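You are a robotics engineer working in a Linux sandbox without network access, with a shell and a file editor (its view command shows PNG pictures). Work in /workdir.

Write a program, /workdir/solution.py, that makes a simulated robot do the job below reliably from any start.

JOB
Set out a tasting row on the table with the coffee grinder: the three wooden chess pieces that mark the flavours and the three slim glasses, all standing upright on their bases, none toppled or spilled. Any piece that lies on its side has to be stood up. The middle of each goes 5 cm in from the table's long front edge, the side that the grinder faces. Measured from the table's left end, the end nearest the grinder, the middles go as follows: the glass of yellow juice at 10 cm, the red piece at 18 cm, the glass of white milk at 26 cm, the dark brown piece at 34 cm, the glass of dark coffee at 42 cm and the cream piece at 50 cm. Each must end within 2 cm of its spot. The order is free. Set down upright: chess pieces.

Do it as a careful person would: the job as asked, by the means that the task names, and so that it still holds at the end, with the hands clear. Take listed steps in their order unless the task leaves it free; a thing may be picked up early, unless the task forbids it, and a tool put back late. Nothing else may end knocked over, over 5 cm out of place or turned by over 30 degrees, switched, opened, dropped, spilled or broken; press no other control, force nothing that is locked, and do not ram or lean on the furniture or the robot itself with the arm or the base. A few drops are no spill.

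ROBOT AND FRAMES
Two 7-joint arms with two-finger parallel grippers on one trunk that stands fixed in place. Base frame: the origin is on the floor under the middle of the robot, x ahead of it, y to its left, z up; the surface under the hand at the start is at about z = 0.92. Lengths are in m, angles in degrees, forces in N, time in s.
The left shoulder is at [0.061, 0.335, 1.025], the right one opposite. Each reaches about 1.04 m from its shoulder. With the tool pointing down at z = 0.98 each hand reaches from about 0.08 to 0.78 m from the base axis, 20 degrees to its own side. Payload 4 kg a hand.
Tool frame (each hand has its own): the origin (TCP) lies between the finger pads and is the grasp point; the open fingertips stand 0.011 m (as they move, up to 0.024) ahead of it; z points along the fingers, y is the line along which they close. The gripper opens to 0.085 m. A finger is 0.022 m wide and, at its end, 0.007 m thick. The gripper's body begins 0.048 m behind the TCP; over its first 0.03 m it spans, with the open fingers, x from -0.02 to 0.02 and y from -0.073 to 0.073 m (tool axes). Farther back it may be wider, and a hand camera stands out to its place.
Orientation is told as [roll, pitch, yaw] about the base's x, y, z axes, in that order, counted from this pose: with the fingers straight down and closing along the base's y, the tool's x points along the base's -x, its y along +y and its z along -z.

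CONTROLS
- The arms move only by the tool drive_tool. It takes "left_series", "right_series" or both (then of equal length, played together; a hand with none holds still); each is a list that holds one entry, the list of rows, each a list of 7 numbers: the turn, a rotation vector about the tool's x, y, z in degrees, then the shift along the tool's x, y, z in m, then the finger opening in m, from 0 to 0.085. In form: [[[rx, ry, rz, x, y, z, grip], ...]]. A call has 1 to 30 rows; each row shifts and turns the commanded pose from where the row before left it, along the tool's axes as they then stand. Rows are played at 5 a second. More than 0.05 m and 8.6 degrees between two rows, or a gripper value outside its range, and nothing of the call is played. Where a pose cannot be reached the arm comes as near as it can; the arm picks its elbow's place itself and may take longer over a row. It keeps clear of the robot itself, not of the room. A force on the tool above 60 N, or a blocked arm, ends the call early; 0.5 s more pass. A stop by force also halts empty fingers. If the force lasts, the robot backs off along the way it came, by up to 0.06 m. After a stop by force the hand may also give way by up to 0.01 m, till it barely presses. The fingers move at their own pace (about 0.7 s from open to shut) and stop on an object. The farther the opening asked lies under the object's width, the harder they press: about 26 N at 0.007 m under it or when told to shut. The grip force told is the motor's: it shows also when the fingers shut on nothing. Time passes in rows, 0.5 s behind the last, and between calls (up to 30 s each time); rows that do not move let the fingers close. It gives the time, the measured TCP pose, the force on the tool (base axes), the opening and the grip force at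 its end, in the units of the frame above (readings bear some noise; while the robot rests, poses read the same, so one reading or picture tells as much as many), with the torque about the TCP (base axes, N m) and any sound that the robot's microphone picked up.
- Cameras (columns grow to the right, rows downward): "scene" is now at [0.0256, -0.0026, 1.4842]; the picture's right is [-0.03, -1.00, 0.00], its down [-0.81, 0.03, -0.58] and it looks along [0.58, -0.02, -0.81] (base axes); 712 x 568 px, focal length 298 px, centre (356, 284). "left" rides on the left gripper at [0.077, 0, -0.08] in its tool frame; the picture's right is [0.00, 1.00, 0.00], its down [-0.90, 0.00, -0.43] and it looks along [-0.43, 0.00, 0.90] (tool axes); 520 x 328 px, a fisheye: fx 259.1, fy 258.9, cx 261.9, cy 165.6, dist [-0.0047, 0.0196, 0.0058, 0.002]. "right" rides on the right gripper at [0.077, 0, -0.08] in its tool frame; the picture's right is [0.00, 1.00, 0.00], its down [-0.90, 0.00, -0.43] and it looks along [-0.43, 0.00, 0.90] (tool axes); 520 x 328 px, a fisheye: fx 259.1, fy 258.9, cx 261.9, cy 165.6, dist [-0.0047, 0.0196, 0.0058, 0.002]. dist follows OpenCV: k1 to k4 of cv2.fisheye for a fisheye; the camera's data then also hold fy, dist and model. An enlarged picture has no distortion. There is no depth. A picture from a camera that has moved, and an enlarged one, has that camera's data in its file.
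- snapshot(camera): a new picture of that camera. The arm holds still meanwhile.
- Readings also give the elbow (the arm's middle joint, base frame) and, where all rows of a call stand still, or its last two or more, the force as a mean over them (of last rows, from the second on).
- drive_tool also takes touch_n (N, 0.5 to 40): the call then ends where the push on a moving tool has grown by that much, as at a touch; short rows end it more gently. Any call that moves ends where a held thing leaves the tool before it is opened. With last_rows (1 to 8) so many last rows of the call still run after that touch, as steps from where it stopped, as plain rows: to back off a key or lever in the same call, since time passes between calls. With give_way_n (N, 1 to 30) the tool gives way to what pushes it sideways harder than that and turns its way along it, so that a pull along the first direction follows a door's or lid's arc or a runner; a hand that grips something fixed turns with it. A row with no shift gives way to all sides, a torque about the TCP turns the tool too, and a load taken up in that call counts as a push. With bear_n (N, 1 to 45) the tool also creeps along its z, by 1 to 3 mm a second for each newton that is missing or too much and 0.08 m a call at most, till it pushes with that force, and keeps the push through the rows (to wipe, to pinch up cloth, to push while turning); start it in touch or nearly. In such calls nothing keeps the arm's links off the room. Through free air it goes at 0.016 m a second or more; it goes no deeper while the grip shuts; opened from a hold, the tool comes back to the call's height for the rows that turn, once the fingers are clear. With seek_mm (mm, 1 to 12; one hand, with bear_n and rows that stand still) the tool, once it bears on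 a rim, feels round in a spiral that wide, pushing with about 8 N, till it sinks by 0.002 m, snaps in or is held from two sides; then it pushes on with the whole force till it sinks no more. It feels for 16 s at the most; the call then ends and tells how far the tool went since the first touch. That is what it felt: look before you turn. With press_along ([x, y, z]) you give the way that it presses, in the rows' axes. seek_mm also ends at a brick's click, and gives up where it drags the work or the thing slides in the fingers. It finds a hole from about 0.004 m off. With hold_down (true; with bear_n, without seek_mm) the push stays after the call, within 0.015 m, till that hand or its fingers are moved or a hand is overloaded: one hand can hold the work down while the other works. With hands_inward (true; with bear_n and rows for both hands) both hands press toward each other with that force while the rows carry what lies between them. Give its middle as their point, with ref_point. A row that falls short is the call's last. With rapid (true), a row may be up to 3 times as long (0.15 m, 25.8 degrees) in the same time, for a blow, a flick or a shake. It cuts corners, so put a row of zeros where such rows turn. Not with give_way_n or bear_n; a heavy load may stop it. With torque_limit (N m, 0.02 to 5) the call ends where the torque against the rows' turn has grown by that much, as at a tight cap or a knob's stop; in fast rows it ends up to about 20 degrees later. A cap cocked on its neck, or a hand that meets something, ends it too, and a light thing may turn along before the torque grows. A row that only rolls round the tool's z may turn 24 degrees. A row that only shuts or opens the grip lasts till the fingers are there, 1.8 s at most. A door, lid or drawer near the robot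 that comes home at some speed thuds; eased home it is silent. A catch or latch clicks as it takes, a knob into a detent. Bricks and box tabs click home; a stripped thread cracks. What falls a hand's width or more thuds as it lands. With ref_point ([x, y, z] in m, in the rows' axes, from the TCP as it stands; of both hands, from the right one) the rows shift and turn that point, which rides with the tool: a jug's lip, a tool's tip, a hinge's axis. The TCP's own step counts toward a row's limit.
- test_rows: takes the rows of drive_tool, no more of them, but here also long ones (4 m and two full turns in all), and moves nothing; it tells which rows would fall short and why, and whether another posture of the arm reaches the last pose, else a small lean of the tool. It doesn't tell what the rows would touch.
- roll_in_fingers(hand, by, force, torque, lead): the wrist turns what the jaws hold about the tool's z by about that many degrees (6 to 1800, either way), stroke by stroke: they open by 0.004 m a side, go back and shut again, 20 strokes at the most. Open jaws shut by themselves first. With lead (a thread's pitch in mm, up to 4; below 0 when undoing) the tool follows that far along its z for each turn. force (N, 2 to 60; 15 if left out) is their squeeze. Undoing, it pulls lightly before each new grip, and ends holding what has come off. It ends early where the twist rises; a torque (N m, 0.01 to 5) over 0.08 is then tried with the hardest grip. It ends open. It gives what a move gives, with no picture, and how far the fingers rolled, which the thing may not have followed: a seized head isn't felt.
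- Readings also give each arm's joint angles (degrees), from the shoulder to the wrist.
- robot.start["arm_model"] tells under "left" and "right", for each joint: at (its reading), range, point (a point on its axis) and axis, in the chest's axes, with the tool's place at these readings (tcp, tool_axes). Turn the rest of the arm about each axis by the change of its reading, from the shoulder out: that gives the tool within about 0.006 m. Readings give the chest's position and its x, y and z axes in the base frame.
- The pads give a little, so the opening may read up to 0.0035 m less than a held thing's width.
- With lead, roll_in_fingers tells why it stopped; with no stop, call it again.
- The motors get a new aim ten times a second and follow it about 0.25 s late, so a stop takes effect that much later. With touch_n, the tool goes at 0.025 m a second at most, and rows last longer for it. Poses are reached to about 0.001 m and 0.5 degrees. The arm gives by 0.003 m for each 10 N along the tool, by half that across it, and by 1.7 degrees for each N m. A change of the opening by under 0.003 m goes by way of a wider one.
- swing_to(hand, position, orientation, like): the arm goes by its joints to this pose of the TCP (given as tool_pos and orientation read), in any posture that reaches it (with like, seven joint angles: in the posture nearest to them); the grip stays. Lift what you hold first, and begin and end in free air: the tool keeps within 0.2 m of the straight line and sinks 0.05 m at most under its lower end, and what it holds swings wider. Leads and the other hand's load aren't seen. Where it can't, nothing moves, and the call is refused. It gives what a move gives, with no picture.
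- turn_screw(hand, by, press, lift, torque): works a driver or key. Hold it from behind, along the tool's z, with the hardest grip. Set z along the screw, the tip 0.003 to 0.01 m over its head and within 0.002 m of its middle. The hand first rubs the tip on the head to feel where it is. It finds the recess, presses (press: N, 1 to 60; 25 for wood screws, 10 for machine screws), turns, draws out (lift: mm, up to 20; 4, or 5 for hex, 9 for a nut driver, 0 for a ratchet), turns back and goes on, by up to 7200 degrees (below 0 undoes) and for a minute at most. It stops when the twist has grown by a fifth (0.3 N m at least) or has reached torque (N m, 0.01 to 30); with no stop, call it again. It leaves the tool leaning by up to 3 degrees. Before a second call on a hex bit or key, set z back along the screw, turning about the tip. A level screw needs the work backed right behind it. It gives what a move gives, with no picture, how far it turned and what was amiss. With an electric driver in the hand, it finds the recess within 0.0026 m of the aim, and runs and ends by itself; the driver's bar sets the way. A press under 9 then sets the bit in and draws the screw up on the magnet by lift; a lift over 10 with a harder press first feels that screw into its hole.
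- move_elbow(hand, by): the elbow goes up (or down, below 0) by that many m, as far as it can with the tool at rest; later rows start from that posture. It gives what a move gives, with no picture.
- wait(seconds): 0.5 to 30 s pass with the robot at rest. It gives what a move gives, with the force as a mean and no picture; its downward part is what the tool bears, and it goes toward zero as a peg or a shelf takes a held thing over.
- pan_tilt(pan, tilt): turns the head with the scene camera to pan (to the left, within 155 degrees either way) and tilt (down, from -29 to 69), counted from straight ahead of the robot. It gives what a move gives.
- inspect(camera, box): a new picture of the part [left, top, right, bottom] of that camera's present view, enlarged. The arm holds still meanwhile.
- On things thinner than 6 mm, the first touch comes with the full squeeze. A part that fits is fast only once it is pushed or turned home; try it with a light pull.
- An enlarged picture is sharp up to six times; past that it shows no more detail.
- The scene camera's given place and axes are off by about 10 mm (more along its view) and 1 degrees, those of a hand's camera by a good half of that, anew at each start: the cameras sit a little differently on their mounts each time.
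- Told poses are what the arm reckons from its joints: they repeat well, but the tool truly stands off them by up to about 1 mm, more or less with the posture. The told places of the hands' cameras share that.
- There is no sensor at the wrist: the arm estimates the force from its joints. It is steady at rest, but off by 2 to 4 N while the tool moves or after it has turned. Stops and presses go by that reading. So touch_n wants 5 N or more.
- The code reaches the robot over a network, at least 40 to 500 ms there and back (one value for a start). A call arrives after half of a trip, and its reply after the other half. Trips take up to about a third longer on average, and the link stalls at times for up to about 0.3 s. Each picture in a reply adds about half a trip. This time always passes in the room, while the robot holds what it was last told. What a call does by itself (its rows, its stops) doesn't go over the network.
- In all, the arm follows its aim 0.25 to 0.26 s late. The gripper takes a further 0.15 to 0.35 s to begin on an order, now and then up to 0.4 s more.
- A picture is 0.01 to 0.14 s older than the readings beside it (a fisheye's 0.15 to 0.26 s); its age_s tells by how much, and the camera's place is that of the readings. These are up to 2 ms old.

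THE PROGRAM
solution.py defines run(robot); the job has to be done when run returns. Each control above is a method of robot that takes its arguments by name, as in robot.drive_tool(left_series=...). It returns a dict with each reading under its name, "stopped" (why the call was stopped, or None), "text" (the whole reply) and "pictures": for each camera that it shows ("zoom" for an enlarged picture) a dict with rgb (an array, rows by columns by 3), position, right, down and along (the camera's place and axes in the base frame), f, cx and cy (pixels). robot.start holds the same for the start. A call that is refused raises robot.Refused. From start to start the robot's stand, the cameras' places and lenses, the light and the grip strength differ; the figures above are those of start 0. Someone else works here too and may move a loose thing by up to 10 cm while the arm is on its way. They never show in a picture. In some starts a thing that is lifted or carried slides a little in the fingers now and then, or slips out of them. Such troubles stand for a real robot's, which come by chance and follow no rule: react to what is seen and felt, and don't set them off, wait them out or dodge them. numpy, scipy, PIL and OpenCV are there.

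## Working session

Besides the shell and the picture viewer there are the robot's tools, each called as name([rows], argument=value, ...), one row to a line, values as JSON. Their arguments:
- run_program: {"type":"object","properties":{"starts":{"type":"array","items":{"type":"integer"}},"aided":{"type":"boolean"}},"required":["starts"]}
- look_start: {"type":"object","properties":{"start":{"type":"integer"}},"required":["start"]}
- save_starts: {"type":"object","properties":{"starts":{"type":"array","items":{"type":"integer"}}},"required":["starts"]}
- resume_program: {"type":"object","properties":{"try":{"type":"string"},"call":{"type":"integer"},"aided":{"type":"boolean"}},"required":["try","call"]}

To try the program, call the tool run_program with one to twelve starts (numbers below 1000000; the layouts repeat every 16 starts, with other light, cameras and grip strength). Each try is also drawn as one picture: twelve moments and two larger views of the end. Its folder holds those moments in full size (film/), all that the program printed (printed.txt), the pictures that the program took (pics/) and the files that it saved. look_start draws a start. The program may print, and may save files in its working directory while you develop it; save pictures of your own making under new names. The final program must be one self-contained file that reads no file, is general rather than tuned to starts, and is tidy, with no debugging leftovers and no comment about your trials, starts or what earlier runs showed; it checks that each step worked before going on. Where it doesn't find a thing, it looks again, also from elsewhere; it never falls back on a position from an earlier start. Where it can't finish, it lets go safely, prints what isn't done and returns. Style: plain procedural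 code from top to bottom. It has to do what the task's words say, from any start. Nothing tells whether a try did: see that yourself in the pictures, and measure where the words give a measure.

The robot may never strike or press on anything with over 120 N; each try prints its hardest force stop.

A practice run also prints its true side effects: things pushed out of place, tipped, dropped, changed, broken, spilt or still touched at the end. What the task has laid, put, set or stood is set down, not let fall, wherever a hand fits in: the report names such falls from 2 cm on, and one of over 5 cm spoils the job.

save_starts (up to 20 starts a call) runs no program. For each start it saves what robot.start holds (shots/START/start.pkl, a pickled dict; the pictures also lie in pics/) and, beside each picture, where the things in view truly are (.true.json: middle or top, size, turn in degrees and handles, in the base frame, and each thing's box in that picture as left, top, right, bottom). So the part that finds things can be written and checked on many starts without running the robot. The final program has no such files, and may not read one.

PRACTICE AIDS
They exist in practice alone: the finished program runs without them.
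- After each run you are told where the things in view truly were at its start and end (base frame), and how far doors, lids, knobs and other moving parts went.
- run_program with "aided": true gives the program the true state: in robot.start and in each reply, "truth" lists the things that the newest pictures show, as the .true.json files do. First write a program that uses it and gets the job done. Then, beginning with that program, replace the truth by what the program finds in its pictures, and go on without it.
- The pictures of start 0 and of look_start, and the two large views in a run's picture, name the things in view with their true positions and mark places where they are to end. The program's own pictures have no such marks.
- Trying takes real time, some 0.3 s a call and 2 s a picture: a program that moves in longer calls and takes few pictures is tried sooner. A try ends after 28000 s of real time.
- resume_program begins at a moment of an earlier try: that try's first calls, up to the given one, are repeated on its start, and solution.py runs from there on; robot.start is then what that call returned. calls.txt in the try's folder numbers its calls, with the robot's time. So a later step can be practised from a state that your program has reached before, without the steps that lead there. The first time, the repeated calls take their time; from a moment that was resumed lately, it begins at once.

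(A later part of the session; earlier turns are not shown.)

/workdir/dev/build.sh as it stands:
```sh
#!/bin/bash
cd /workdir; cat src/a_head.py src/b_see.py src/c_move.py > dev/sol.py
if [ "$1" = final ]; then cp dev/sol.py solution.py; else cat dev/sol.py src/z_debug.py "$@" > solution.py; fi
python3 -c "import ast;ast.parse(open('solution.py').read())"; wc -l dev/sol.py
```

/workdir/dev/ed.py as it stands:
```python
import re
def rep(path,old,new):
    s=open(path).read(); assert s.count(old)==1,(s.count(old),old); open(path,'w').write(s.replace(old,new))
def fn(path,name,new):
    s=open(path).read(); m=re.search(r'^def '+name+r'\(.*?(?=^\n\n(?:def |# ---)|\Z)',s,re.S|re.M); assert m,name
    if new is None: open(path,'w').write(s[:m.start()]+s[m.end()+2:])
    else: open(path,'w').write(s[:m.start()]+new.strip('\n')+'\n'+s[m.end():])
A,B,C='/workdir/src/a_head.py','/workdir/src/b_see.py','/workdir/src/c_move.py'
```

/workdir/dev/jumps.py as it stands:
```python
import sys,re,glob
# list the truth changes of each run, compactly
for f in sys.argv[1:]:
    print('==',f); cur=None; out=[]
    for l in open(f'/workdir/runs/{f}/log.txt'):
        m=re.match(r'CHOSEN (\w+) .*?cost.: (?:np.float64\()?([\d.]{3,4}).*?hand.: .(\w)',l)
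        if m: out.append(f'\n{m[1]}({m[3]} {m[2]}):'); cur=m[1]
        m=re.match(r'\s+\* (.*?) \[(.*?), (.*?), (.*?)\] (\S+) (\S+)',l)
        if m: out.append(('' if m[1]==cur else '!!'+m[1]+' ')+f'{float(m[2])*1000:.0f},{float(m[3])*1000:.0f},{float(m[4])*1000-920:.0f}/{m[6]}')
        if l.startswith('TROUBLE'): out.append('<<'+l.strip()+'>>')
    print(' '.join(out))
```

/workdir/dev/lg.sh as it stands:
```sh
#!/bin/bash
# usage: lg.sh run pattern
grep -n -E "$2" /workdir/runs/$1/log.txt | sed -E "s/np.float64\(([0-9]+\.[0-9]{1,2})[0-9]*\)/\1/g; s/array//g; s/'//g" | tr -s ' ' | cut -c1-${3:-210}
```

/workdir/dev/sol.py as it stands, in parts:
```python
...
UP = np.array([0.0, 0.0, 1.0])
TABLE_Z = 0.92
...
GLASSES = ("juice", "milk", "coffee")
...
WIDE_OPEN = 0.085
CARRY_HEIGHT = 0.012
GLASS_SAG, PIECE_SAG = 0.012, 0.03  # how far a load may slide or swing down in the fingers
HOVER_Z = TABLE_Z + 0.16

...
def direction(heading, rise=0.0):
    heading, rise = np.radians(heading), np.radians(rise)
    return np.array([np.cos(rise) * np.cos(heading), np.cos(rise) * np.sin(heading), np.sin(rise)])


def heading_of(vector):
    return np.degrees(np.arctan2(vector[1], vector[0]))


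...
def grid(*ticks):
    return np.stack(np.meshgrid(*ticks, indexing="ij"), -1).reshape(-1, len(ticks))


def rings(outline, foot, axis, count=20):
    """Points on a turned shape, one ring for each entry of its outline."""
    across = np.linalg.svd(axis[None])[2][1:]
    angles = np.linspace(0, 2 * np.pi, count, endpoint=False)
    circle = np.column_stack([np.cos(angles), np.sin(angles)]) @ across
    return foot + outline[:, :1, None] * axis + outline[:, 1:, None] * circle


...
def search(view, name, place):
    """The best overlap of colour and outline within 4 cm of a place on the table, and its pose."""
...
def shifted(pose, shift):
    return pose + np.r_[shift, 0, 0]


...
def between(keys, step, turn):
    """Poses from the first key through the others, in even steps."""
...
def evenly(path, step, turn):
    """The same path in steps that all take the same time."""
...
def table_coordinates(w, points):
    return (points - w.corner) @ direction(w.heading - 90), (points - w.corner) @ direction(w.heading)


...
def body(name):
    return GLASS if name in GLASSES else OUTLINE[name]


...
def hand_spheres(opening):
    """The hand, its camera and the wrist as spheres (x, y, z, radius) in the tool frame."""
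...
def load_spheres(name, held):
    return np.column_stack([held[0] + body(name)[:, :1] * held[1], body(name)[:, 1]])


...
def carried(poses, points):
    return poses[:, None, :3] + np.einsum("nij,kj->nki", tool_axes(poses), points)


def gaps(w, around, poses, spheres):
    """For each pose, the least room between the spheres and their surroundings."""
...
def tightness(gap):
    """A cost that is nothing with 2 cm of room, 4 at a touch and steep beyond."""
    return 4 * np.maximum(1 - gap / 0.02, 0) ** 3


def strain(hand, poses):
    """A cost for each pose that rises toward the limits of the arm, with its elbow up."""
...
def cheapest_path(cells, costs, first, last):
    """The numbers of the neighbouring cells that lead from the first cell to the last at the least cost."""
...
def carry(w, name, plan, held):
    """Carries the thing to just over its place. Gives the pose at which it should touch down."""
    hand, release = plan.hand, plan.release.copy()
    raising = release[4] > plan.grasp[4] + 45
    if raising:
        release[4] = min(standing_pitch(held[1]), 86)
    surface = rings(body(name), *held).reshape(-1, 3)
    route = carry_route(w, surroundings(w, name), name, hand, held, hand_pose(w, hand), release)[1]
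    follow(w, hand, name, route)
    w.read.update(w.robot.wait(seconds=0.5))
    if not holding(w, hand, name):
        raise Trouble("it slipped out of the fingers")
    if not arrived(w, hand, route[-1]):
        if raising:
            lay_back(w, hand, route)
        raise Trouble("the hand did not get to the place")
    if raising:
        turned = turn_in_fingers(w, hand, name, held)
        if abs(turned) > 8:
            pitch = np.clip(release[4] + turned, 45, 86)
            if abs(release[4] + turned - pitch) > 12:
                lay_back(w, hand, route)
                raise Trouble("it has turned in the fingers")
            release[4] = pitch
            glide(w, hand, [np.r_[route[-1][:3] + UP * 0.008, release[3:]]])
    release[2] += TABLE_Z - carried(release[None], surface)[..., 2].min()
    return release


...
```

run_program(starts=[409,406,408,200,67], aided=true)

```text
start 409: the program ran to its end; ended at 257 s after 126 calls; force stops 0; side effects: none; picture: runs/041_start409/film.png
truly, at the start (base frame, m): chess queen middle [0.627, 0.242, 0.928], turned -110.0 degrees; machine table top [0.53, 0.0, 0.92], turned -90.0 degrees; chess bishop middle [0.558, -0.416, 0.931], turned 2.0 degrees; chess bishop middle [0.556, -0.116, 0.928], turned -180.0 degrees; aroma glass middle [0.58, 0.35, 0.969], turned -90.0 degrees; aroma glass middle [0.64, 0.09, 0.969], turned -90.0 degrees; aroma glass middle [0.65, 0.0, 0.969], turned -90.0 degrees; black-handled portafilter middle [0.5, -0.21, 0.941], turned -90.0 degrees; tamping mat middle [0.51, -0.27, 0.923], turned -90.0 degrees; wood-handled portafilter middle [0.5, -0.325, 0.941], turned -90.0 degrees; grinder power switch middle [0.775, 0.03, 1.208], turned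 to 50.0 degrees (shut 0.0, open 50.0)
truly, at the end (base frame, m): chess queen middle [0.627, 0.242, 0.928], turned -110.0 degrees; machine table top [0.53, 0.0, 0.92], turned -90.0 degrees; chess bishop middle [0.44, 0.094, 0.945], turned 75.0 degrees; chess bishop middle [0.556, -0.116, 0.928], turned -180.0 degrees; aroma glass middle [0.58, 0.35, 0.969], turned -90.0 degrees; aroma glass middle [0.64, 0.09, 0.969], turned -90.0 degrees; aroma glass middle [0.65, 0.0, 0.969], turned -90.0 degrees; wood-handled portafilter middle [0.5, -0.325, 0.941], turned -90.0 degrees; tamping mat middle [0.51, -0.27, 0.923], turned -90.0 degrees; black-handled portafilter middle [0.5, -0.21, 0.941], turned -90.0 degrees
truly, parts that move: grinder power switch turns from 0 (shut) to 50 (open) degrees: 50 at the start, 50 to 50 on the way, 50 at the end; grind key slides from 0 (shut) to 2 (open) mm: -0 at the start, -0 to -0 on the way, -0 at the end
The tasting row is set out.

start 406: the program ran to its end; ended at 294 s after 148 calls; force stops 0; side effects: none; picture: runs/041_start406/film.png
truly, at the start (base frame, m): chess queen middle [0.627, 0.292, 0.928], turned -110.0 degrees; machine table top [0.53, 0.05, 0.92], turned -90.0 degrees; chess bishop middle [0.558, -0.366, 0.931], turned 2.0 degrees; chess bishop middle [0.556, -0.066, 0.928], turned -180.0 degrees; aroma glass middle [0.58, 0.4, 0.969], turned -90.0 degrees; aroma glass middle [0.64, 0.14, 0.969], turned -90.0 degrees; aroma glass middle [0.65, 0.05, 0.969], turned -90.0 degrees; black-handled portafilter middle [0.5, -0.16, 0.941], turned -90.0 degrees; tamping mat middle [0.51, -0.22, 0.923], turned -90.0 degrees; wood-handled portafilter middle [0.5, -0.275, 0.941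], turned -90.0 degrees; knock box middle [0.75, 0.28, 0.967], turned -90.0 degrees; grind key middle [0.797, 0.08, 1.155], slid to -0.0 (shut 0.0, open 0.002)
truly, at the end (base frame, m): chess queen middle [0.627, 0.292, 0.928], turned -110.0 degrees; machine table top [0.53, 0.05, 0.92], turned -90.0 degrees; chess bishop middle [0.44, 0.145, 0.945], turned -130.0 degrees; chess bishop middle [0.556, -0.066, 0.928], turned -180.0 degrees; aroma glass middle [0.58, 0.4, 0.969], turned -90.0 degrees; aroma glass middle [0.64, 0.14, 0.969], turned -90.0 degrees; aroma glass middle [0.65, 0.05, 0.969], turned -90.0 degrees; espresso machine power switch middle [0.497, -0.51, 1.281], turned to 50.0 degrees (shut 0.0, open 50.0); wood-handled portafilter middle [0.5, -0.275, 0.941], turned -90.0 degrees; tamping mat middle [0.51, -0.22, 0.923], turned -90.0 degrees
truly, parts that move: grind key slides from 0 (shut) to 2 (open) mm: -0 at the start, -0 to -0 on the way, -0 at the end; espresso machine power switch turns from 0 (shut) to 50 (open) degrees: 50 at the start, 50 to 50 on the way, 50 at the end; grinder power switch turns from 0 (shut) to 50 (open) degrees: 50 at the start, 50 to 50 on the way, 50 at the end
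Trouble with the dark piece: it slipped out of the fingers
The tasting row is set out.

start 408: the program ran to its end; ended at 286 s after 146 calls; force stops 0; side effects: none; picture: runs/041_start408/film.png
truly, at the start (base frame, m): chess queen middle [0.677, 0.242, 0.928], turned -110.0 degrees; machine table top [0.58, 0.0, 0.92], turned -90.0 degrees; chess bishop middle [0.608, -0.416, 0.931], turned 2.0 degrees; chess bishop middle [0.606, -0.116, 0.928], turned -180.0 degrees; aroma glass middle [0.63, 0.35, 0.969], turned -90.0 degrees; aroma glass middle [0.69, 0.09, 0.969], turned -90.0 degrees; aroma glass middle [0.7, 0.0, 0.969], turned -90.0 degrees; black-handled portafilter middle [0.55, -0.21, 0.941], turned -90.0 degrees; tamping mat middle [0.56, -0.27, 0.923], turned -90.0 degrees; wood-handled portafilter middle [0.55, -0.325, 0.941], turned -90.0 degrees
truly, at the end (base frame, m): chess queen middle [0.677, 0.242, 0.928], turned -110.0 degrees; machine table top [0.58, 0.0, 0.92], turned -90.0 degrees; chess bishop middle [0.489, 0.097, 0.945], turned 21.0 degrees; chess bishop middle [0.606, -0.116, 0.928], turned -180.0 degrees; aroma glass middle [0.63, 0.35, 0.969], turned -90.0 degrees; aroma glass middle [0.69, 0.09, 0.969], turned -90.0 degrees; aroma glass middle [0.7, 0.0, 0.969], turned -90.0 degrees; espresso machine power switch middle [0.547, -0.56, 1.281], turned to 50.0 degrees (shut 0.0, open 50.0); wood-handled portafilter middle [0.55, -0.325, 0.941], turned -90.0 degrees
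truly, parts that move: espresso machine power switch turns from 0 (shut) to 50 (open) degrees: 50 at the start, 50 to 50 on the way, 50 at the end; grinder power switch turns from 0 (shut) to 50 (open) degrees: 50 at the start, 50 to 50 on the way, 50 at the end; grind key slides from 0 (shut) to 2 (open) mm: -0 at the start, -0 to -0 on the way, -0 at the end
Trouble with the dark piece: it slipped out of the fingers
The tasting row is set out.

start 200: the program ran to its end; ended at 256 s after 124 calls; force stops 0; side effects: none; picture: runs/041_start200/film.png
truly, at the start (base frame, m): chess queen middle [0.677, 0.242, 0.928], turned -110.0 degrees; machine table top [0.58, 0.0, 0.92], turned -90.0 degrees; chess bishop middle [0.608, -0.416, 0.931], turned 2.0 degrees; chess bishop middle [0.606, -0.116, 0.928], turned -180.0 degrees; aroma glass middle [0.63, 0.35, 0.969], turned -90.0 degrees; aroma glass middle [0.69, 0.09, 0.969], turned -90.0 degrees; aroma glass middle [0.7, 0.0, 0.969], turned -90.0 degrees; black-handled portafilter middle [0.55, -0.21, 0.941], turned -90.0 degrees; tamping mat middle [0.56, -0.27, 0.923], turned -90.0 degrees; wood-handled portafilter middle [0.55, -0.325, 0.941], turned -90.0 degrees
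truly, at the end (base frame, m): chess queen middle [0.677, 0.242, 0.928], turned -110.0 degrees; machine table top [0.58, 0.0, 0.92], turned -90.0 degrees; chess bishop middle [0.49, 0.095, 0.945], turned 60.0 degrees; chess bishop middle [0.606, -0.116, 0.928], turned -180.0 degrees; aroma glass middle [0.63, 0.35, 0.969], turned -90.0 degrees; aroma glass middle [0.69, 0.09, 0.969], turned -90.0 degrees; aroma glass middle [0.7, 0.0, 0.969], turned -90.0 degrees; espresso machine power switch middle [0.547, -0.56, 1.281], turned to 50.0 degrees (shut 0.0, open 50.0); wood-handled portafilter middle [0.55, -0.325, 0.941], turned -90.0 degrees
truly, parts that move: espresso machine power switch turns from 0 (shut) to 50 (open) degrees: 50 at the start, 50 to 50 on the way, 50 at the end; grinder power switch turns from 0 (shut) to 50 (open) degrees: 50 at the start, 50 to 50 on the way, 50 at the end; grind key slides from 0 (shut) to 2 (open) mm: -0 at the start, -0 to -0 on the way, -0 at the end
The tasting row is set out.

start 67: the program ran to its end; ended at 271 s after 125 calls; force stops 0; side effects: none; picture: runs/041_start67/film.png
truly, at the start (base frame, m): chess queen middle [0.627, 0.292, 0.928], turned -110.0 degrees; machine table top [0.53, 0.05, 0.92], turned -90.0 degrees; chess bishop middle [0.558, -0.366, 0.931], turned 2.0 degrees; chess bishop middle [0.556, -0.066, 0.928], turned -180.0 degrees; aroma glass middle [0.58, 0.4, 0.969], turned -90.0 degrees; aroma glass middle [0.64, 0.14, 0.969], turned -90.0 degrees; aroma glass middle [0.65, 0.05, 0.969], turned -90.0 degrees; black-handled portafilter middle [0.5, -0.16, 0.941], turned -90.0 degrees; tamping mat middle [0.51, -0.22, 0.923], turned -90.0 degrees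; wood-handled portafilter middle [0.5, -0.275, 0.941], turned -90.0 degrees; grinder power switch middle [0.776, 0.08, 1.208], turned to 50.0 degrees (shut 0.0, open 50.0); grind key middle [0.797, 0.08, 1.155], slid to -0.0 (shut 0.0, open 0.002); knock box middle [0.75, 0.28, 0.967], turned -90.0 degrees; grinder catch tray middle [0.792, 0.08, 0.927], turned -90.0 degrees
truly, at the end (base frame, m): chess queen middle [0.627, 0.292, 0.928], turned -110.0 degrees; machine table top [0.53, 0.05, 0.92], turned -90.0 degrees; chess bishop middle [0.441, 0.145, 0.945], turned 87.0 degrees; chess bishop middle [0.556, -0.066, 0.928], turned -180.0 degrees; aroma glass middle [0.58, 0.4, 0.969], turned -90.0 degrees; aroma glass middle [0.64, 0.14, 0.969], turned -90.0 degrees; aroma glass middle [0.65, 0.05, 0.969], turned -90.0 degrees; wood-handled portafilter middle [0.5, -0.275, 0.941], turned -90.0 degrees; tamping mat middle [0.51, -0.22, 0.923], turned -90.0 degrees
truly, parts that move: grinder power switch turns from 0 (shut) to 50 (open) degrees: 50 at the start, 50 to 50 on the way, 50 at the end; grind key slides from 0 (shut) to 2 (open) mm: -0 at the start, -0 to -0 on the way, -0 at the end
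The tasting row is set out.
```

```bash
cd /workdir; python dev/jumps.py 041_start409 041_start406 041_start408 041_start200 041_start67; for s in 409 406 408 200 67; do dev/lg.sh 041_start$s "CHOSEN|STOCK|test " 170; done; grep -h STOP runs/041*/log.txt | sed 's/.*STOP//' | sed -E 's/[0-9]+/N/g' | sort | uniq -c
```

```text
== 041_start409

dark(r 5.68): 557,-415,13/106 557,-415,21/106 650,-191,22/106 490,50,22/106 490,50,13/106 488,48,8/95 
dark(l 0.62): 488,48,8/96 488,48,22/96 464,66,37/50 441,93,37/2 440,94,25/2 440,94,25/0
== 041_start406

dark(r 5.84): 557,-365,13/106 557,-365,22/106 657,-155,22/106 489,101,23/106 489,102,13/106 487,101,8/95 
dark(l 0.56): 488,101,10/95 487,101,24/94 413,138,8/96 <<TROUBLE move_thing it slipped out of the fingers>> 
dark(l 0.87): 413,140,9/95 413,140,21/95 443,107,37/48 440,145,39/1 440,145,25/0
== 041_start408

dark(r 5.57): 607,-416,12/104 608,-416,23/104 668,-434,8/95 <<TROUBLE move_thing it slipped out of the fingers>> 
dark(r 11.4): 668,-434,9/95 668,-434,23/95 692,-179,20/95 540,52,20/91 540,52,21/91 541,52,8/96 542,52,8/95 
dark(r 0.80): 541,52,9/94 541,52,24/94 489,99,37/2 489,98,36/2 489,97,25/0
== 041_start200

dark(r 5.91): 607,-416,12/105 607,-415,21/105 708,-214,23/105 540,12,22/105 540,12,12/105 539,10,8/95 
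dark(r 0.70): 539,10,9/94 539,10,25/94 490,96,36/1 490,96,36/1 490,96,25/0 490,95,25/0
== 041_start67

dark(r 5.56): 557,-366,12/102 558,-366,22/102 658,-167,21/102 490,59,23/102 490,60,11/102 490,60,8/96 
dark(l 0.63): 490,60,9/95 490,60,23/95 464,93,38/48 441,145,35/1 441,145,35/0 441,145,25/0
93:STOCK 1s rss 305 missing [] todo [dark]
99: # 73 test right every row is in reach
100:CHOSEN dark 1s {cost: 5.68, hand: right, opening: 0.042, grasp: ([ 0.5573, -0.4232, 0.9475, -98.8152, 15. ]), release: ([ 0.4905, 0.0409, 0.9475, -83.8152, 15. ])}
146:STOCK 1s rss 347 missing [] todo [dark]
151: # 100 test left every row is in reach
152:CHOSEN dark 1s {cost: 0.62, hand: left, opening: 0.042, grasp: ([ 0.4882, 0.0367, 0.9478, -80.4028, -20. ]), release: ([ 0.4196, 0.0901, 0.9564, 9.5972, 75. ])}
209:STOCK 1s rss 347 missing [] todo []
96:STOCK 1s rss 305 missing [] todo [dark]
102: # 73 test right every row is in reach
103:CHOSEN dark 1s {cost: 5.84, hand: right, opening: 0.042, grasp: ([ 0.5577, -0.3737, 0.9475, -98.0807, 15. ]), release: ([ 0.4946, 0.0939, 0.9475, -53.0807, 15. ])}
149:STOCK 1s rss 354 missing [] todo [dark]
154: # 100 test left every row is in reach
155:CHOSEN dark 1s {cost: 0.56, hand: left, opening: 0.042, grasp: ([ 0.4954, 0.0897, 0.9478, -50.0644, -20. ]), release: ([ 0.4215, 0.1364, 0.9564, 24.9356, 75. ])}
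196:STOCK 6s rss 354 missing [] todo [dark]
202: # 122 test left every row is in reach
203:CHOSEN dark 1s {cost: 0.87, hand: left, opening: 0.042, grasp: ([ 0.3983, 0.1372, 0.9478, -182.2529, -20. ]), release: ([ 0.4355, 0.1649, 0.9564, -77.2529, 75. ])}
256:STOCK 1s rss 354 missing [] todo []
151:STOCK 3s rss 303 missing [] todo [dark]
157: # 73 test right every row is in reach
158:CHOSEN dark 1s {cost: 5.57, hand: right, opening: 0.042, grasp: ([ 0.6087, -0.424 , 0.9478, -99.3332, 20. ]), release: ([ 0.5431, 0.004 , 0.9478, -69.3332, 20. ])}
245:STOCK 3s rss 347 missing [] todo [dark]
248:CHOSEN dark 0s None
251: # 95 test right every row is in reach
252:CHOSEN dark 1s {cost: 11.43, hand: right, opening: 0.042, grasp: ([ 0.6658, -0.4411, 0.9475, -108.4354, 15. ]), release: ([ 0.5442, 0.0433, 0.9475, -63.4354, 15. ])}
409:STOCK 3s rss 347 missing [] todo [dark]
414: # 121 test right every row is in reach
415:CHOSEN dark 0s {cost: 0.80, hand: right, opening: 0.042, grasp: ([ 0.5465, 0.0408, 0.9478, -64.3466, -20. ]), release: ([ 0.4704, 0.0967, 0.9564, -4.3466, 75. ])}
587:STOCK 4s rss 347 missing [] todo []
119:STOCK 1s rss 303 missing [] todo [dark]
125: # 73 test right every row is in reach
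126:CHOSEN dark 2s {cost: 5.91, hand: right, opening: 0.042, grasp: ([ 0.6079, -0.4247, 0.9478, -98.0078, 20. ]), release: ([ 0.5434, 0.004 , 0.9478, -68.0078, 20. ])}
171:STOCK 1s rss 345 missing [] todo [dark]
176: # 99 test right every row is in reach
177:CHOSEN dark 0s {cost: 0.70, hand: right, opening: 0.042, grasp: ([ 0.5433, -0.0045, 0.9478, -65.265 , -20. ]), release: ([ 0.4707, 0.097 , 0.9564, -5.265 , 75. ])}
257:STOCK 1s rss 345 missing [] todo []
90:STOCK 1s rss 303 missing [] todo [dark]
98: # 73 test right every row is in reach
99:CHOSEN dark 4s {cost: 5.56, hand: right, opening: 0.042, grasp: ([ 0.5584, -0.3728, 0.9478, -98.7787, 20. ]), release: ([ 0.4934, 0.0545, 0.9478, -68.7787, 20. ])}
144:STOCK 1s rss 358 missing [] todo [dark]
149: # 99 test left every row is in reach
150:CHOSEN dark 1s {cost: 0.63, hand: left, opening: 0.042, grasp: ([ 0.4937, 0.048 , 0.9478, -69.9714, -20. ]), release: ([ 0.4219, 0.1386, 0.9564, 20.0286, 75. ])}
209:STOCK 1s rss 358 missing [] todo []
      2  stopped in row N (left hand): the force on the tool changed by as much as 
      1  stopped in row N (left hand): the force on the tool changed by as much as w
      1  stopped in row N (left hand): the held thing left the tool; the commanded 
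      5  stopped in row N (right hand): the force on the tool changed by as much as
      4  stopped in row N (right hand): the force on the tool changed by as much as 
      1  stopped in row N (right hand): the held thing left the tool; the commanded
```

```bash
cd /workdir && ls src && grep -c . src/*.py && python - <<'EOF'
import re,glob
for f in sorted(glob.glob('/workdir/runs/*/log.txt')):
    L=open(f).read().split('\n')
    c=[re.search(r'array\(\[([\d. ]+),',l) for l in L if l.startswith('TABLE')]
    cx=float(c[-1][1]) if c and c[-1] else float('nan')
    for i,l in enumerate(L):
        if 'held thing left' in l:
            m=re.search(r'drive (\w) (\[.*?\]) (\[.*?\])',l)
            seg=[]
            for k in L[i+1:i+60]:
                if k.startswith('CHOSEN'): break
                if re.match(r'\s+\* (red|dark|cream)',k): seg.append(k.strip())
            if seg:
                x=float(re.search(r'\[([\d.]+),',seg[-1])[1])
                print(f.split('/')[-2],m[2],m[3],'->',seg[-1],f'depth {100*(x-cx):.1f}')
EOF
```

```text
a_head.py
b_see.py
c_move.py
z_debug.py
src/a_head.py:63
src/b_see.py:295
src/c_move.py:723
src/z_debug.py:74
008_start7 [0.5566, -0.4136, 0.9909] [-0.1, 20.1, 89.3] -> * dark [0.555, -0.43, 0.928] 2.0 95 depth 16.4
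011_start5 [0.4814, 0.2426, 0.9732] [-0.5, 64.8, -126.8] -> * red [0.476, 0.215, 0.929] 159.0 94 depth 3.5
016_start61 [0.5484, -0.3541, 0.9895] [-0.3, 19.9, 93.5] -> * dark [0.566, -0.41, 0.932] -43.0 102 depth 12.6
016_start67 [0.5086, -0.4027, 0.9839] [-0.4, 19.7, 56.1] -> * dark [0.509, -0.399, 0.928] -29.0 95 depth 11.9
017_start40 [0.5041, 0.2497, 0.9798] [0.2, 27.3, -84.5] -> * red [0.509, 0.258, 0.928] -161.0 95 depth 6.8
017_start67 [0.4516, 0.0935, 0.981] [0.1, 28.9, 147.6] -> * dark [0.47, 0.085, 0.929] 55.0 95 depth 8.0
031_start326 [0.4763, -0.2719, 0.9886] [-0.1, 11.2, 87.2] -> * dark [0.489, -0.325, 0.934] -5.0 96 depth 9.8
033_start200 [0.5045, 0.2481, 0.981] [0.0, 29.9, -87.6] -> * red [0.504, 0.263, 0.928] -175.0 95 depth 6.3
041_start406 [0.4329, 0.1399, 0.9752] [-0.2, 66.6, -162.1] -> * dark [0.413, 0.138, 0.928] 85.0 96 depth 2.3
041_start408 [0.6912, -0.3768, 0.9711] [-0.2, 20.2, 90.6] -> * dark [0.668, -0.434, 0.928] 2.0 95 depth 22.7
```

```bash
cd /workdir && sed -n 155,185p runs/041_start406/log.txt | grep -v "rim\|fit\|inspect" | cut -c1-190; awk '/^def cheapest_path/,/^def in_reach/' src/c_move.py
```

```text
CHOSEN dark 1s {'cost': np.float64(0.561767901568677), 'hand': 'left', 'opening': 0.042, 'grasp': array([  0.4954,   0.0897,   0.9478, -50.0644, -20.    ]), 'release': array([ 0.4215,  0.136
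  # 101 201s drive l [0.4577, 0.1342, 1.0799] [0.1, 14.9, 129.7] g 0.0851 q [18  9 -3 92 -7 66 31] 
  # 103 snapshot {'camera': 'left'}
  # 108 207s drive l [0.4951, 0.0924, 0.9826] [-0.1, -20.3, 130.1] g 0.0425 q [33 43  1 58  6 99 18] 
  # 111 210s drive l [0.4962, 0.0917, 0.9481] [0.2, -19.9, 129.5] g 0.0425 q [32 44  0 62  6 93 18] 
  # 112 212s drive l [0.4962, 0.0917, 0.948] [0.3, -19.9, 129.5] g 0.0118 q [32 44  0 62  6 93 18] 
      * dark [0.488, 0.101, 0.93] 42.0 95
   route 0.0 26 top 0.981 mid [  0.4625   0.1235   0.9809 -11.2245  29.4893]
  # 113 214s drive l [0.4958, 0.0919, 0.962] [-0.2, -19.5, 129.6] g 0.0118 q [32 43  0 61  6 94 18] 
      * dark [0.487, 0.101, 0.944] 42.0 94
  # 114 220s drive l [0.4329, 0.1399, 0.9752] [-0.2, 66.6, -162.1] g 0.0 q [  92   30   29  134   82   53 -158] STOP stopped in row 26 (left hand): the held thing left the tool; the commande
      * dark [0.413, 0.138, 0.928] 85.0 96
TROUBLE move_thing it slipped out of the fingers
  # 116 222s drive l [0.434, 0.1411, 1.0794] [-0.1, 66.3, -162.0] g 0.0 q [  94   12   29  127   74   64 -133] 
  # 117 227s drive l [0.3972, 0.1585, 1.1293] [0.1, 0.2, 152.2] g 0.0851 q [148 -26  91  83  26  95 -26] 
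def cheapest_path(cells, costs, first, last):
    """The numbers of the neighbouring cells that lead from the first cell to the last at the least cost."""
    tree = cKDTree(cells)
    i, j = tree.query_pairs(2.3, output_type="ndarray").T
    weights = np.linalg.norm(cells[i] - cells[j], axis=1) * (costs[i] + costs[j])
    _, onward = dijkstra(csr_matrix((weights, (i, j)), shape=(len(cells), len(cells))), directed=False,
                         indices=tree.query(last)[1], return_predecessors=True)
    path = [tree.query(first)[1]]
    while onward[path[-1]] >= 0:
        path.append(onward[path[-1]])
    return path


def carry_route(w, around, name, hand, held, start, end):
    """A cost and a route that keeps the load low and on the table, and clear of obstacles even if it sags."""
    line = between([start, end], 0.01, 8)
    line[:, 2] += TABLE_Z + CARRY_HEIGHT - carried(line, rings(body(name), *held).reshape(-1, 3))[..., 2].min(1)
    cells = grid(np.arange(-3, len(line) + 3), np.arange(-18, 19), np.arange(9))  # along the line, cm aside, cm up
    on_line = np.clip(cells, 0, [len(line) - 1, 0, 0])
    poses, course = line[on_line[:, 0]], heading_of(end - start)
    poses[:, :3] += 0.01 * (cells - on_line) @ [direction(course), direction(course + 90), UP]
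    load = load_spheres(name, held)
    room = np.minimum(gaps(w, around, poses, np.vstack([hand_spheres(2 * body(name)[6, 1]), load])),
                      gaps(w, around, shifted(poses, -UP * (GLASS_SAG if name in GLASSES else PIECE_SAG)), load))
    fall = (cells[:, 2] / (1.5 if name in GLASSES else 3)) ** 2
    edge = tightness(np.minimum(*table_coordinates(w, poses[:, :3])) - 0.035)
    costs = (1 + fall) ** 2 + 10 * tightness(room - 0.003) + edge + np.minimum(strain(hand, poses), 100)
    raised = np.ceil((start[2] + CARRY_HEIGHT / 2 - line[0, 2]) / 0.01)
    path = cheapest_path(cells, costs, [0, 0, raised], [len(line) - 1, 0, 0])
    blocked = room[path].min() < min(0.008, room[path[0]], room[path[-1]]) - 0.002
    return np.inf if blocked else fall[path].max(), evenly(poses[path], 0.011 if name in GLASSES else 0.016, 5)


def in_reach(w, hand, keys):
```

```bash
cd /workdir/dev && python - <<'EOF'
from ed import *
fn(C,'carry_route','''
def is_raising(start, end):
    return end[4] > start[4] + 45


def direct_line(w, around, spheres, start, end):
    """Poses from start to end. A piece is turned upright well in from the edge, so that a slip cannot lose it."""
    if not is_raising(start, end):
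        return between([start, end], 0.01, 8)
    inset = max(TURNING_DEPTH - table_coordinates(w, end[:3])[1], 0)
    way_in = np.linspace(end, shifted(end, inset * direction(w.heading)), 6)
    free_steps = np.cumprod(gaps(w, around, way_in[1:], spheres) > 0.02).sum()
    return between([start, way_in[free_steps], end], 0.01, 8)


def carry_route(w, around, name, hand, held, start, end):
    """A cost and a route that keeps the load low and on the table, and clear of obstacles even if it sags."""
    load = load_spheres(name, held)
    spheres = np.vstack([hand_spheres(2 * body(name)[6, 1]), load])
    line = direct_line(w, around, spheres, start, end)
    line[:, 2] += TABLE_Z + CARRY_HEIGHT - carried(line, rings(body(name), *held).reshape(-1, 3))[..., 2].min(1)
    cells = grid(np.arange(-3, len(line) + 3), np.arange(-18, 19), np.arange(9))  # along the line, cm aside, cm up
    on_line = np.clip(cells, 0, [len(line) - 1, 0, 0])
    poses, course = line[on_line[:, 0]], heading_of(end - start)
    poses[:, :3] += 0.01 * (cells - on_line) @ [direction(course), direction(course + 90), UP]
    sagged = shifted(poses, -UP * (GLASS_SAG if name in GLASSES else PIECE_SAG))
    room = np.minimum(gaps(w, around, poses, spheres), gaps(w, around, sagged, load))
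    fall = (cells[:, 2] / (1.5 if name in GLASSES else 3)) ** 2
    edge = tightness(np.minimum(*table_coordinates(w, carried(poses, load[:, :3]).mean(1))) - 0.035)
    costs = (1 + fall) ** 2 + 10 * tightness(room - 0.003) + edge + np.minimum(strain(hand, poses), 100)
    raised = np.ceil((start[2] + CARRY_HEIGHT / 2 - line[0, 2]) / 0.01)
    path = cheapest_path(cells, costs, [0, 0, raised], [len(line) - 1, 0, 0])
    blocked = room[path].min() < min(0.008, room[path[0]], room[path[-1]]) - 0.002
    return np.inf if blocked else fall[path].max(), evenly(poses[path], 0.011 if name in GLASSES else 0.016, 5)
''')
rep(C,"raising = release[4] > plan.grasp[4] + 45","raising = is_raising(plan.grasp, release)")
rep(A,"CARRY_HEIGHT = 0.012\n","CARRY_HEIGHT = 0.012\nTURNING_DEPTH = 0.09\n")
EOF
./build.sh final; python rt.py 038_start409 031_start204 031_start326 041_start408 | cut -c1-330
```

```text
1355 dev/sol.py
038_start409 [0.3906 0.4295] red:l3.7 h12 g24/219 | red:l0.4 h12 g41/332 | cream:r0.4 h12 g44/22 | dark:r6.1 h32 g16/8 | dark:l0.7 h12 g44/338 | juice:l0.0 h12 g118/273 | milk:l0.6 h12 g113/211 | coffee:l0.5 h12 g118/202 26s
031_start204 [0.4411 0.4299] red:l3.7 h12 g24/219 | red:l0.4 h12 g41/332 | cream:r0.6 h12 g45/22 | dark:r6.2 h32 g13/17 | dark:r0.8 h12 g45/339 | juice:l0.0 h12 g118/273 | milk:l0.7 h12 g113/211 | coffee:l0.5 h12 g118/202 30s
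031_start326 [0.3908 0.4809] red:l0.6 h12 g42/20 | cream:r0.5 h12 g46/18 | dark:r5.8 h22 g16/14 | dark:l0.5 h12 g24/333 | juice:l0.1 h12 g118/273 | milk:l0.6 h12 g118/211 | coffee:l0.4 h12 g118/202 12s
041_start408 [0.4407 0.4301] red:l3.7 h12 g24/219 | red:l0.4 h12 g41/332 | cream:r0.6 h12 g45/18 | dark:r6.2 h32 g14/17 | dark:r0.8 h12 g45/339 | juice:l0.0 h12 g118/273 | milk:l0.7 h12 g113/211 | coffee:l0.6 h12 g118/202 28s
```

View /workdir/dev/o.png

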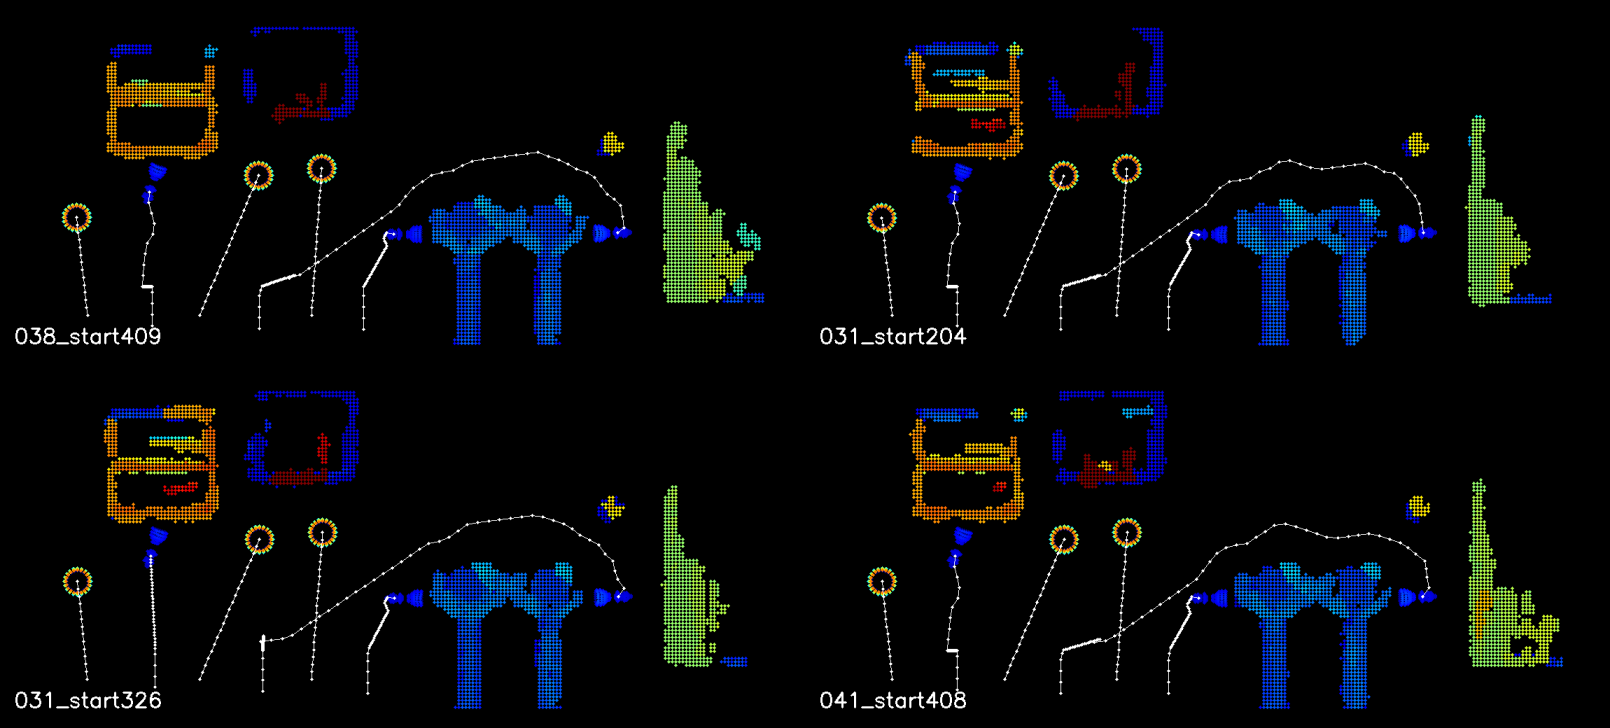

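```bash
cd /workdir && grep -n "def direct_line\|def is_raising\|TURNING_DEPTH" src/*.py && dev/build.sh
```

```text
src/a_head.py:65:TURNING_DEPTH = 0.09
src/c_move.py:624:def is_raising(start, end):
src/c_move.py:628:def direct_line(w, around, spheres, start, end):
src/c_move.py:632:    inset = max(TURNING_DEPTH - table_coordinates(w, end[:3])[1], 0)
1355 dev/sol.py
```

run_program(starts=[409,406,408], aided=true)

```text
start 409: the program ran to its end; ended at 559 s after 307 calls; force stops 0; side effects: none; picture: runs/042_start409/film.png
truly, at the start (base frame, m): chess queen middle [0.627, 0.242, 0.928], turned -110.0 degrees; machine table top [0.53, 0.0, 0.92], turned -90.0 degrees; chess bishop middle [0.558, -0.416, 0.931], turned 2.0 degrees; chess bishop middle [0.556, -0.116, 0.928], turned -180.0 degrees; aroma glass middle [0.58, 0.35, 0.969], turned -90.0 degrees; aroma glass middle [0.64, 0.09, 0.969], turned -90.0 degrees; aroma glass middle [0.65, 0.0, 0.969], turned -90.0 degrees; black-handled portafilter middle [0.5, -0.21, 0.941], turned -90.0 degrees; tamping mat middle [0.51, -0.27, 0.923], turned -90.0 degrees; wood-handled portafilter middle [0.5, -0.325, 0.941], turned -90.0 degrees; grinder power switch middle [0.775, 0.03, 1.208], turned to 50.0 degrees (shut 0.0, open 50.0)
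truly, at the end (base frame, m): chess queen middle [0.437, 0.252, 0.947], turned 152.0 degrees; machine table top [0.53, 0.0, 0.92], turned -90.0 degrees; chess bishop middle [0.44, 0.094, 0.945], turned 76.0 degrees; chess bishop middle [0.439, -0.066, 0.945], turned 101.0 degrees; aroma glass middle [0.44, 0.334, 0.969], turned -83.0 degrees; aroma glass middle [0.439, 0.173, 0.969], turned -15.0 degrees; aroma glass middle [0.441, 0.013, 0.969], turned -60.0 degrees; wood-handled portafilter middle [0.5, -0.325, 0.941], turned -90.0 degrees; tamping mat middle [0.51, -0.27, 0.923], turned -90.0 degrees; black-handled portafilter middle [0.5, -0.21, 0.941], turned -90.0 degrees
truly, parts that move: grinder power switch turns from 0 (shut) to 50 (open) degrees: 50 at the start, 50 to 50 on the way, 50 at the end; grind key slides from 0 (shut) to 2 (open) mm: -0 at the start, -0 to -0 on the way, -0 at the end
Trouble with the glass of juice: it has slid in the fingers
The tasting row is set out.

start 406: the program ran to its end; ended at 560 s after 328 calls; force stops 0; side effects: none; picture: runs/042_start406/film.png
truly, at the start (base frame, m): chess queen middle [0.627, 0.292, 0.928], turned -110.0 degrees; machine table top [0.53, 0.05, 0.92], turned -90.0 degrees; chess bishop middle [0.558, -0.366, 0.931], turned 2.0 degrees; chess bishop middle [0.556, -0.066, 0.928], turned -180.0 degrees; aroma glass middle [0.58, 0.4, 0.969], turned -90.0 degrees; aroma glass middle [0.64, 0.14, 0.969], turned -90.0 degrees; aroma glass middle [0.65, 0.05, 0.969], turned -90.0 degrees; black-handled portafilter middle [0.5, -0.16, 0.941], turned -90.0 degrees; tamping mat middle [0.51, -0.22, 0.923], turned -90.0 degrees; wood-handled portafilter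 middle [0.5, -0.275, 0.941], turned -90.0 degrees; knock box middle [0.75, 0.28, 0.967], turned -90.0 degrees; grind key middle [0.797, 0.08, 1.155], slid to -0.0 (shut 0.0, open 0.002)
truly, at the end (base frame, m): chess queen middle [0.44, 0.308, 0.947], turned 169.0 degrees; machine table top [0.53, 0.05, 0.92], turned -90.0 degrees; chess bishop middle [0.44, 0.147, 0.945], turned 86.0 degrees; chess bishop middle [0.441, -0.013, 0.945], turned 115.0 degrees; aroma glass middle [0.441, 0.385, 0.969], turned -96.0 degrees; aroma glass middle [0.441, 0.224, 0.969], turned -48.0 degrees; aroma glass middle [0.441, 0.065, 0.969], turned -45.0 degrees; espresso machine power switch middle [0.497, -0.51, 1.281], turned to 50.0 degrees (shut 0.0, open 50.0); wood-handled portafilter middle [0.5, -0.275, 0.941], turned -90.0 degrees; tamping mat middle [0.51, -0.22, 0.923], turned -90.0 degrees
truly, parts that move: grind key slides from 0 (shut) to 2 (open) mm: -0 at the start, -0 to -0 on the way, -0 at the end; espresso machine power switch turns from 0 (shut) to 50 (open) degrees: 50 at the start, 50 to 50 on the way, 50 at the end; grinder power switch turns from 0 (shut) to 50 (open) degrees: 50 at the start, 50 to 50 on the way, 50 at the end
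Trouble with the glass of milk: it has slid in the fingers
Trouble with the glass of milk: it has slid in the fingers
The tasting row is set out.

start 408: the program ran to its end; ended at 566 s after 326 calls; force stops 0; side effects: none; picture: runs/042_start408/film.png
truly, at the start (base frame, m): chess queen middle [0.677, 0.242, 0.928], turned -110.0 degrees; machine table top [0.58, 0.0, 0.92], turned -90.0 degrees; chess bishop middle [0.608, -0.416, 0.931], turned 2.0 degrees; chess bishop middle [0.606, -0.116, 0.928], turned -180.0 degrees; aroma glass middle [0.63, 0.35, 0.969], turned -90.0 degrees; aroma glass middle [0.69, 0.09, 0.969], turned -90.0 degrees; aroma glass middle [0.7, 0.0, 0.969], turned -90.0 degrees; black-handled portafilter middle [0.55, -0.21, 0.941], turned -90.0 degrees; tamping mat middle [0.56, -0.27, 0.923], turned -90.0 degrees; wood-handled portafilter middle [0.55, -0.325, 0.941], turned -90.0 degrees
truly, at the end (base frame, m): chess queen middle [0.491, 0.254, 0.947], turned 156.0 degrees; machine table top [0.58, 0.0, 0.92], turned -90.0 degrees; chess bishop middle [0.49, 0.096, 0.945], turned 62.0 degrees; chess bishop middle [0.492, -0.062, 0.945], turned 98.0 degrees; aroma glass middle [0.492, 0.334, 0.969], turned -90.0 degrees; aroma glass middle [0.492, 0.174, 0.969], turned -89.0 degrees; aroma glass middle [0.491, 0.015, 0.969], turned -60.0 degrees; espresso machine power switch middle [0.547, -0.56, 1.281], turned to 50.0 degrees (shut 0.0, open 50.0); wood-handled portafilter middle [0.55, -0.325, 0.941], turned -90.0 degrees
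truly, parts that move: espresso machine power switch turns from 0 (shut) to 50 (open) degrees: 50 at the start, 50 to 50 on the way, 50 at the end; grinder power switch turns from 0 (shut) to 50 (open) degrees: 50 at the start, 50 to 50 on the way, 50 at the end; grind key slides from 0 (shut) to 2 (open) mm: -0 at the start, -0 to -0 on the way, -0 at the end
The tasting row is set out.
```

```bash
cd /workdir && grep -h "test " runs/042*/log.txt | sed -E 's/ *# [0-9]+//' | cut -c1-70 | sort | uniq -c; python dev/jumps.py 042_start409 042_start406 042_start408 | grep -E "^(==|red|cream|dark)|!!" | cut -c1-170; cat dev/t_glassfirst.py; dev/build.sh dev/t_glassfirst.py dev/t_shuffle.py
```

```text
     18  test left every row is in reach
      6  test left left hand would fall short: row 10, 11 (row 10: joint 6 at 
      4  test left left hand would fall short: row 12, 13 (row 12: joint 6 at 
      6  test left left hand would fall short: row 12, 13, 14 (row 12: joint 6
      4  test left left hand would fall short: row 13, 14 (row 13: joint 6 at 
      7  test right every row is in reach
== 042_start409
red(l 0.96): 626,241,10/97 627,241,23/97 541,249,40/45 438,253,39/2 438,252,27/2 437,252,27/0 
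cream(r 0.42): 556,-116,9/94 556,-116,21/94 519,-78,37/43 439,-65,36/1 439,-66,25/0 
dark(r 5.84): 557,-415,12/102 557,-415,23/102 651,-191,21/102 489,90,23/103 489,90,24/103 489,90,11/103 488,89,8/95 
dark(l 0.54): 487,89,9/95 487,89,24/95 494,82,38/42 440,94,35/1 440,94,25/0 
== 042_start406
red(l 0.61): 628,294,9/95 629,294,20/96 538,302,38/39 440,307,39/3 440,307,38/3 440,307,39/3 440,307,27/2 440,308,27/0 
cream(r 0.47): 555,-66,9/95 555,-67,21/95 519,-27,35/42 441,-13,35/1 441,-13,25/0 
dark(r 5.88): 557,-365,12/104 557,-365,22/104 653,-137,21/104 490,143,22/104 490,142,23/104 490,143,12/104 489,142,8/95 
dark(l 0.41): 489,142,9/94 489,142,22/94 439,147,37/1 440,147,37/1 440,147,25/0 
== 042_start408
red(l 3.67): 677,242,9/94 677,242,23/95 542,249,25/94 542,249,24/94 541,249,9/95 541,250,8/95 
red(l 0.44): 541,248,9/94 541,249,23/94 531,254,38/42 491,254,38/0 491,253,27/0 491,254,27/0 
cream(r 0.54): 606,-116,9/94 606,-117,21/94 571,-76,37/43 492,-62,36/1 492,-62,25/0 
dark(r 5.93): 608,-416,12/103 608,-416,24/103 709,-207,23/103 540,51,22/101 540,50,11/101 539,50,8/95 
dark(r 0.81): 539,50,9/94 539,50,23/94 491,96,37/1 491,96,25/1 490,96,25/0 
ROW = {k: ROW[k] for k in ("juice","milk","coffee","red","cream","dark")}
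1355 dev/sol.py
```

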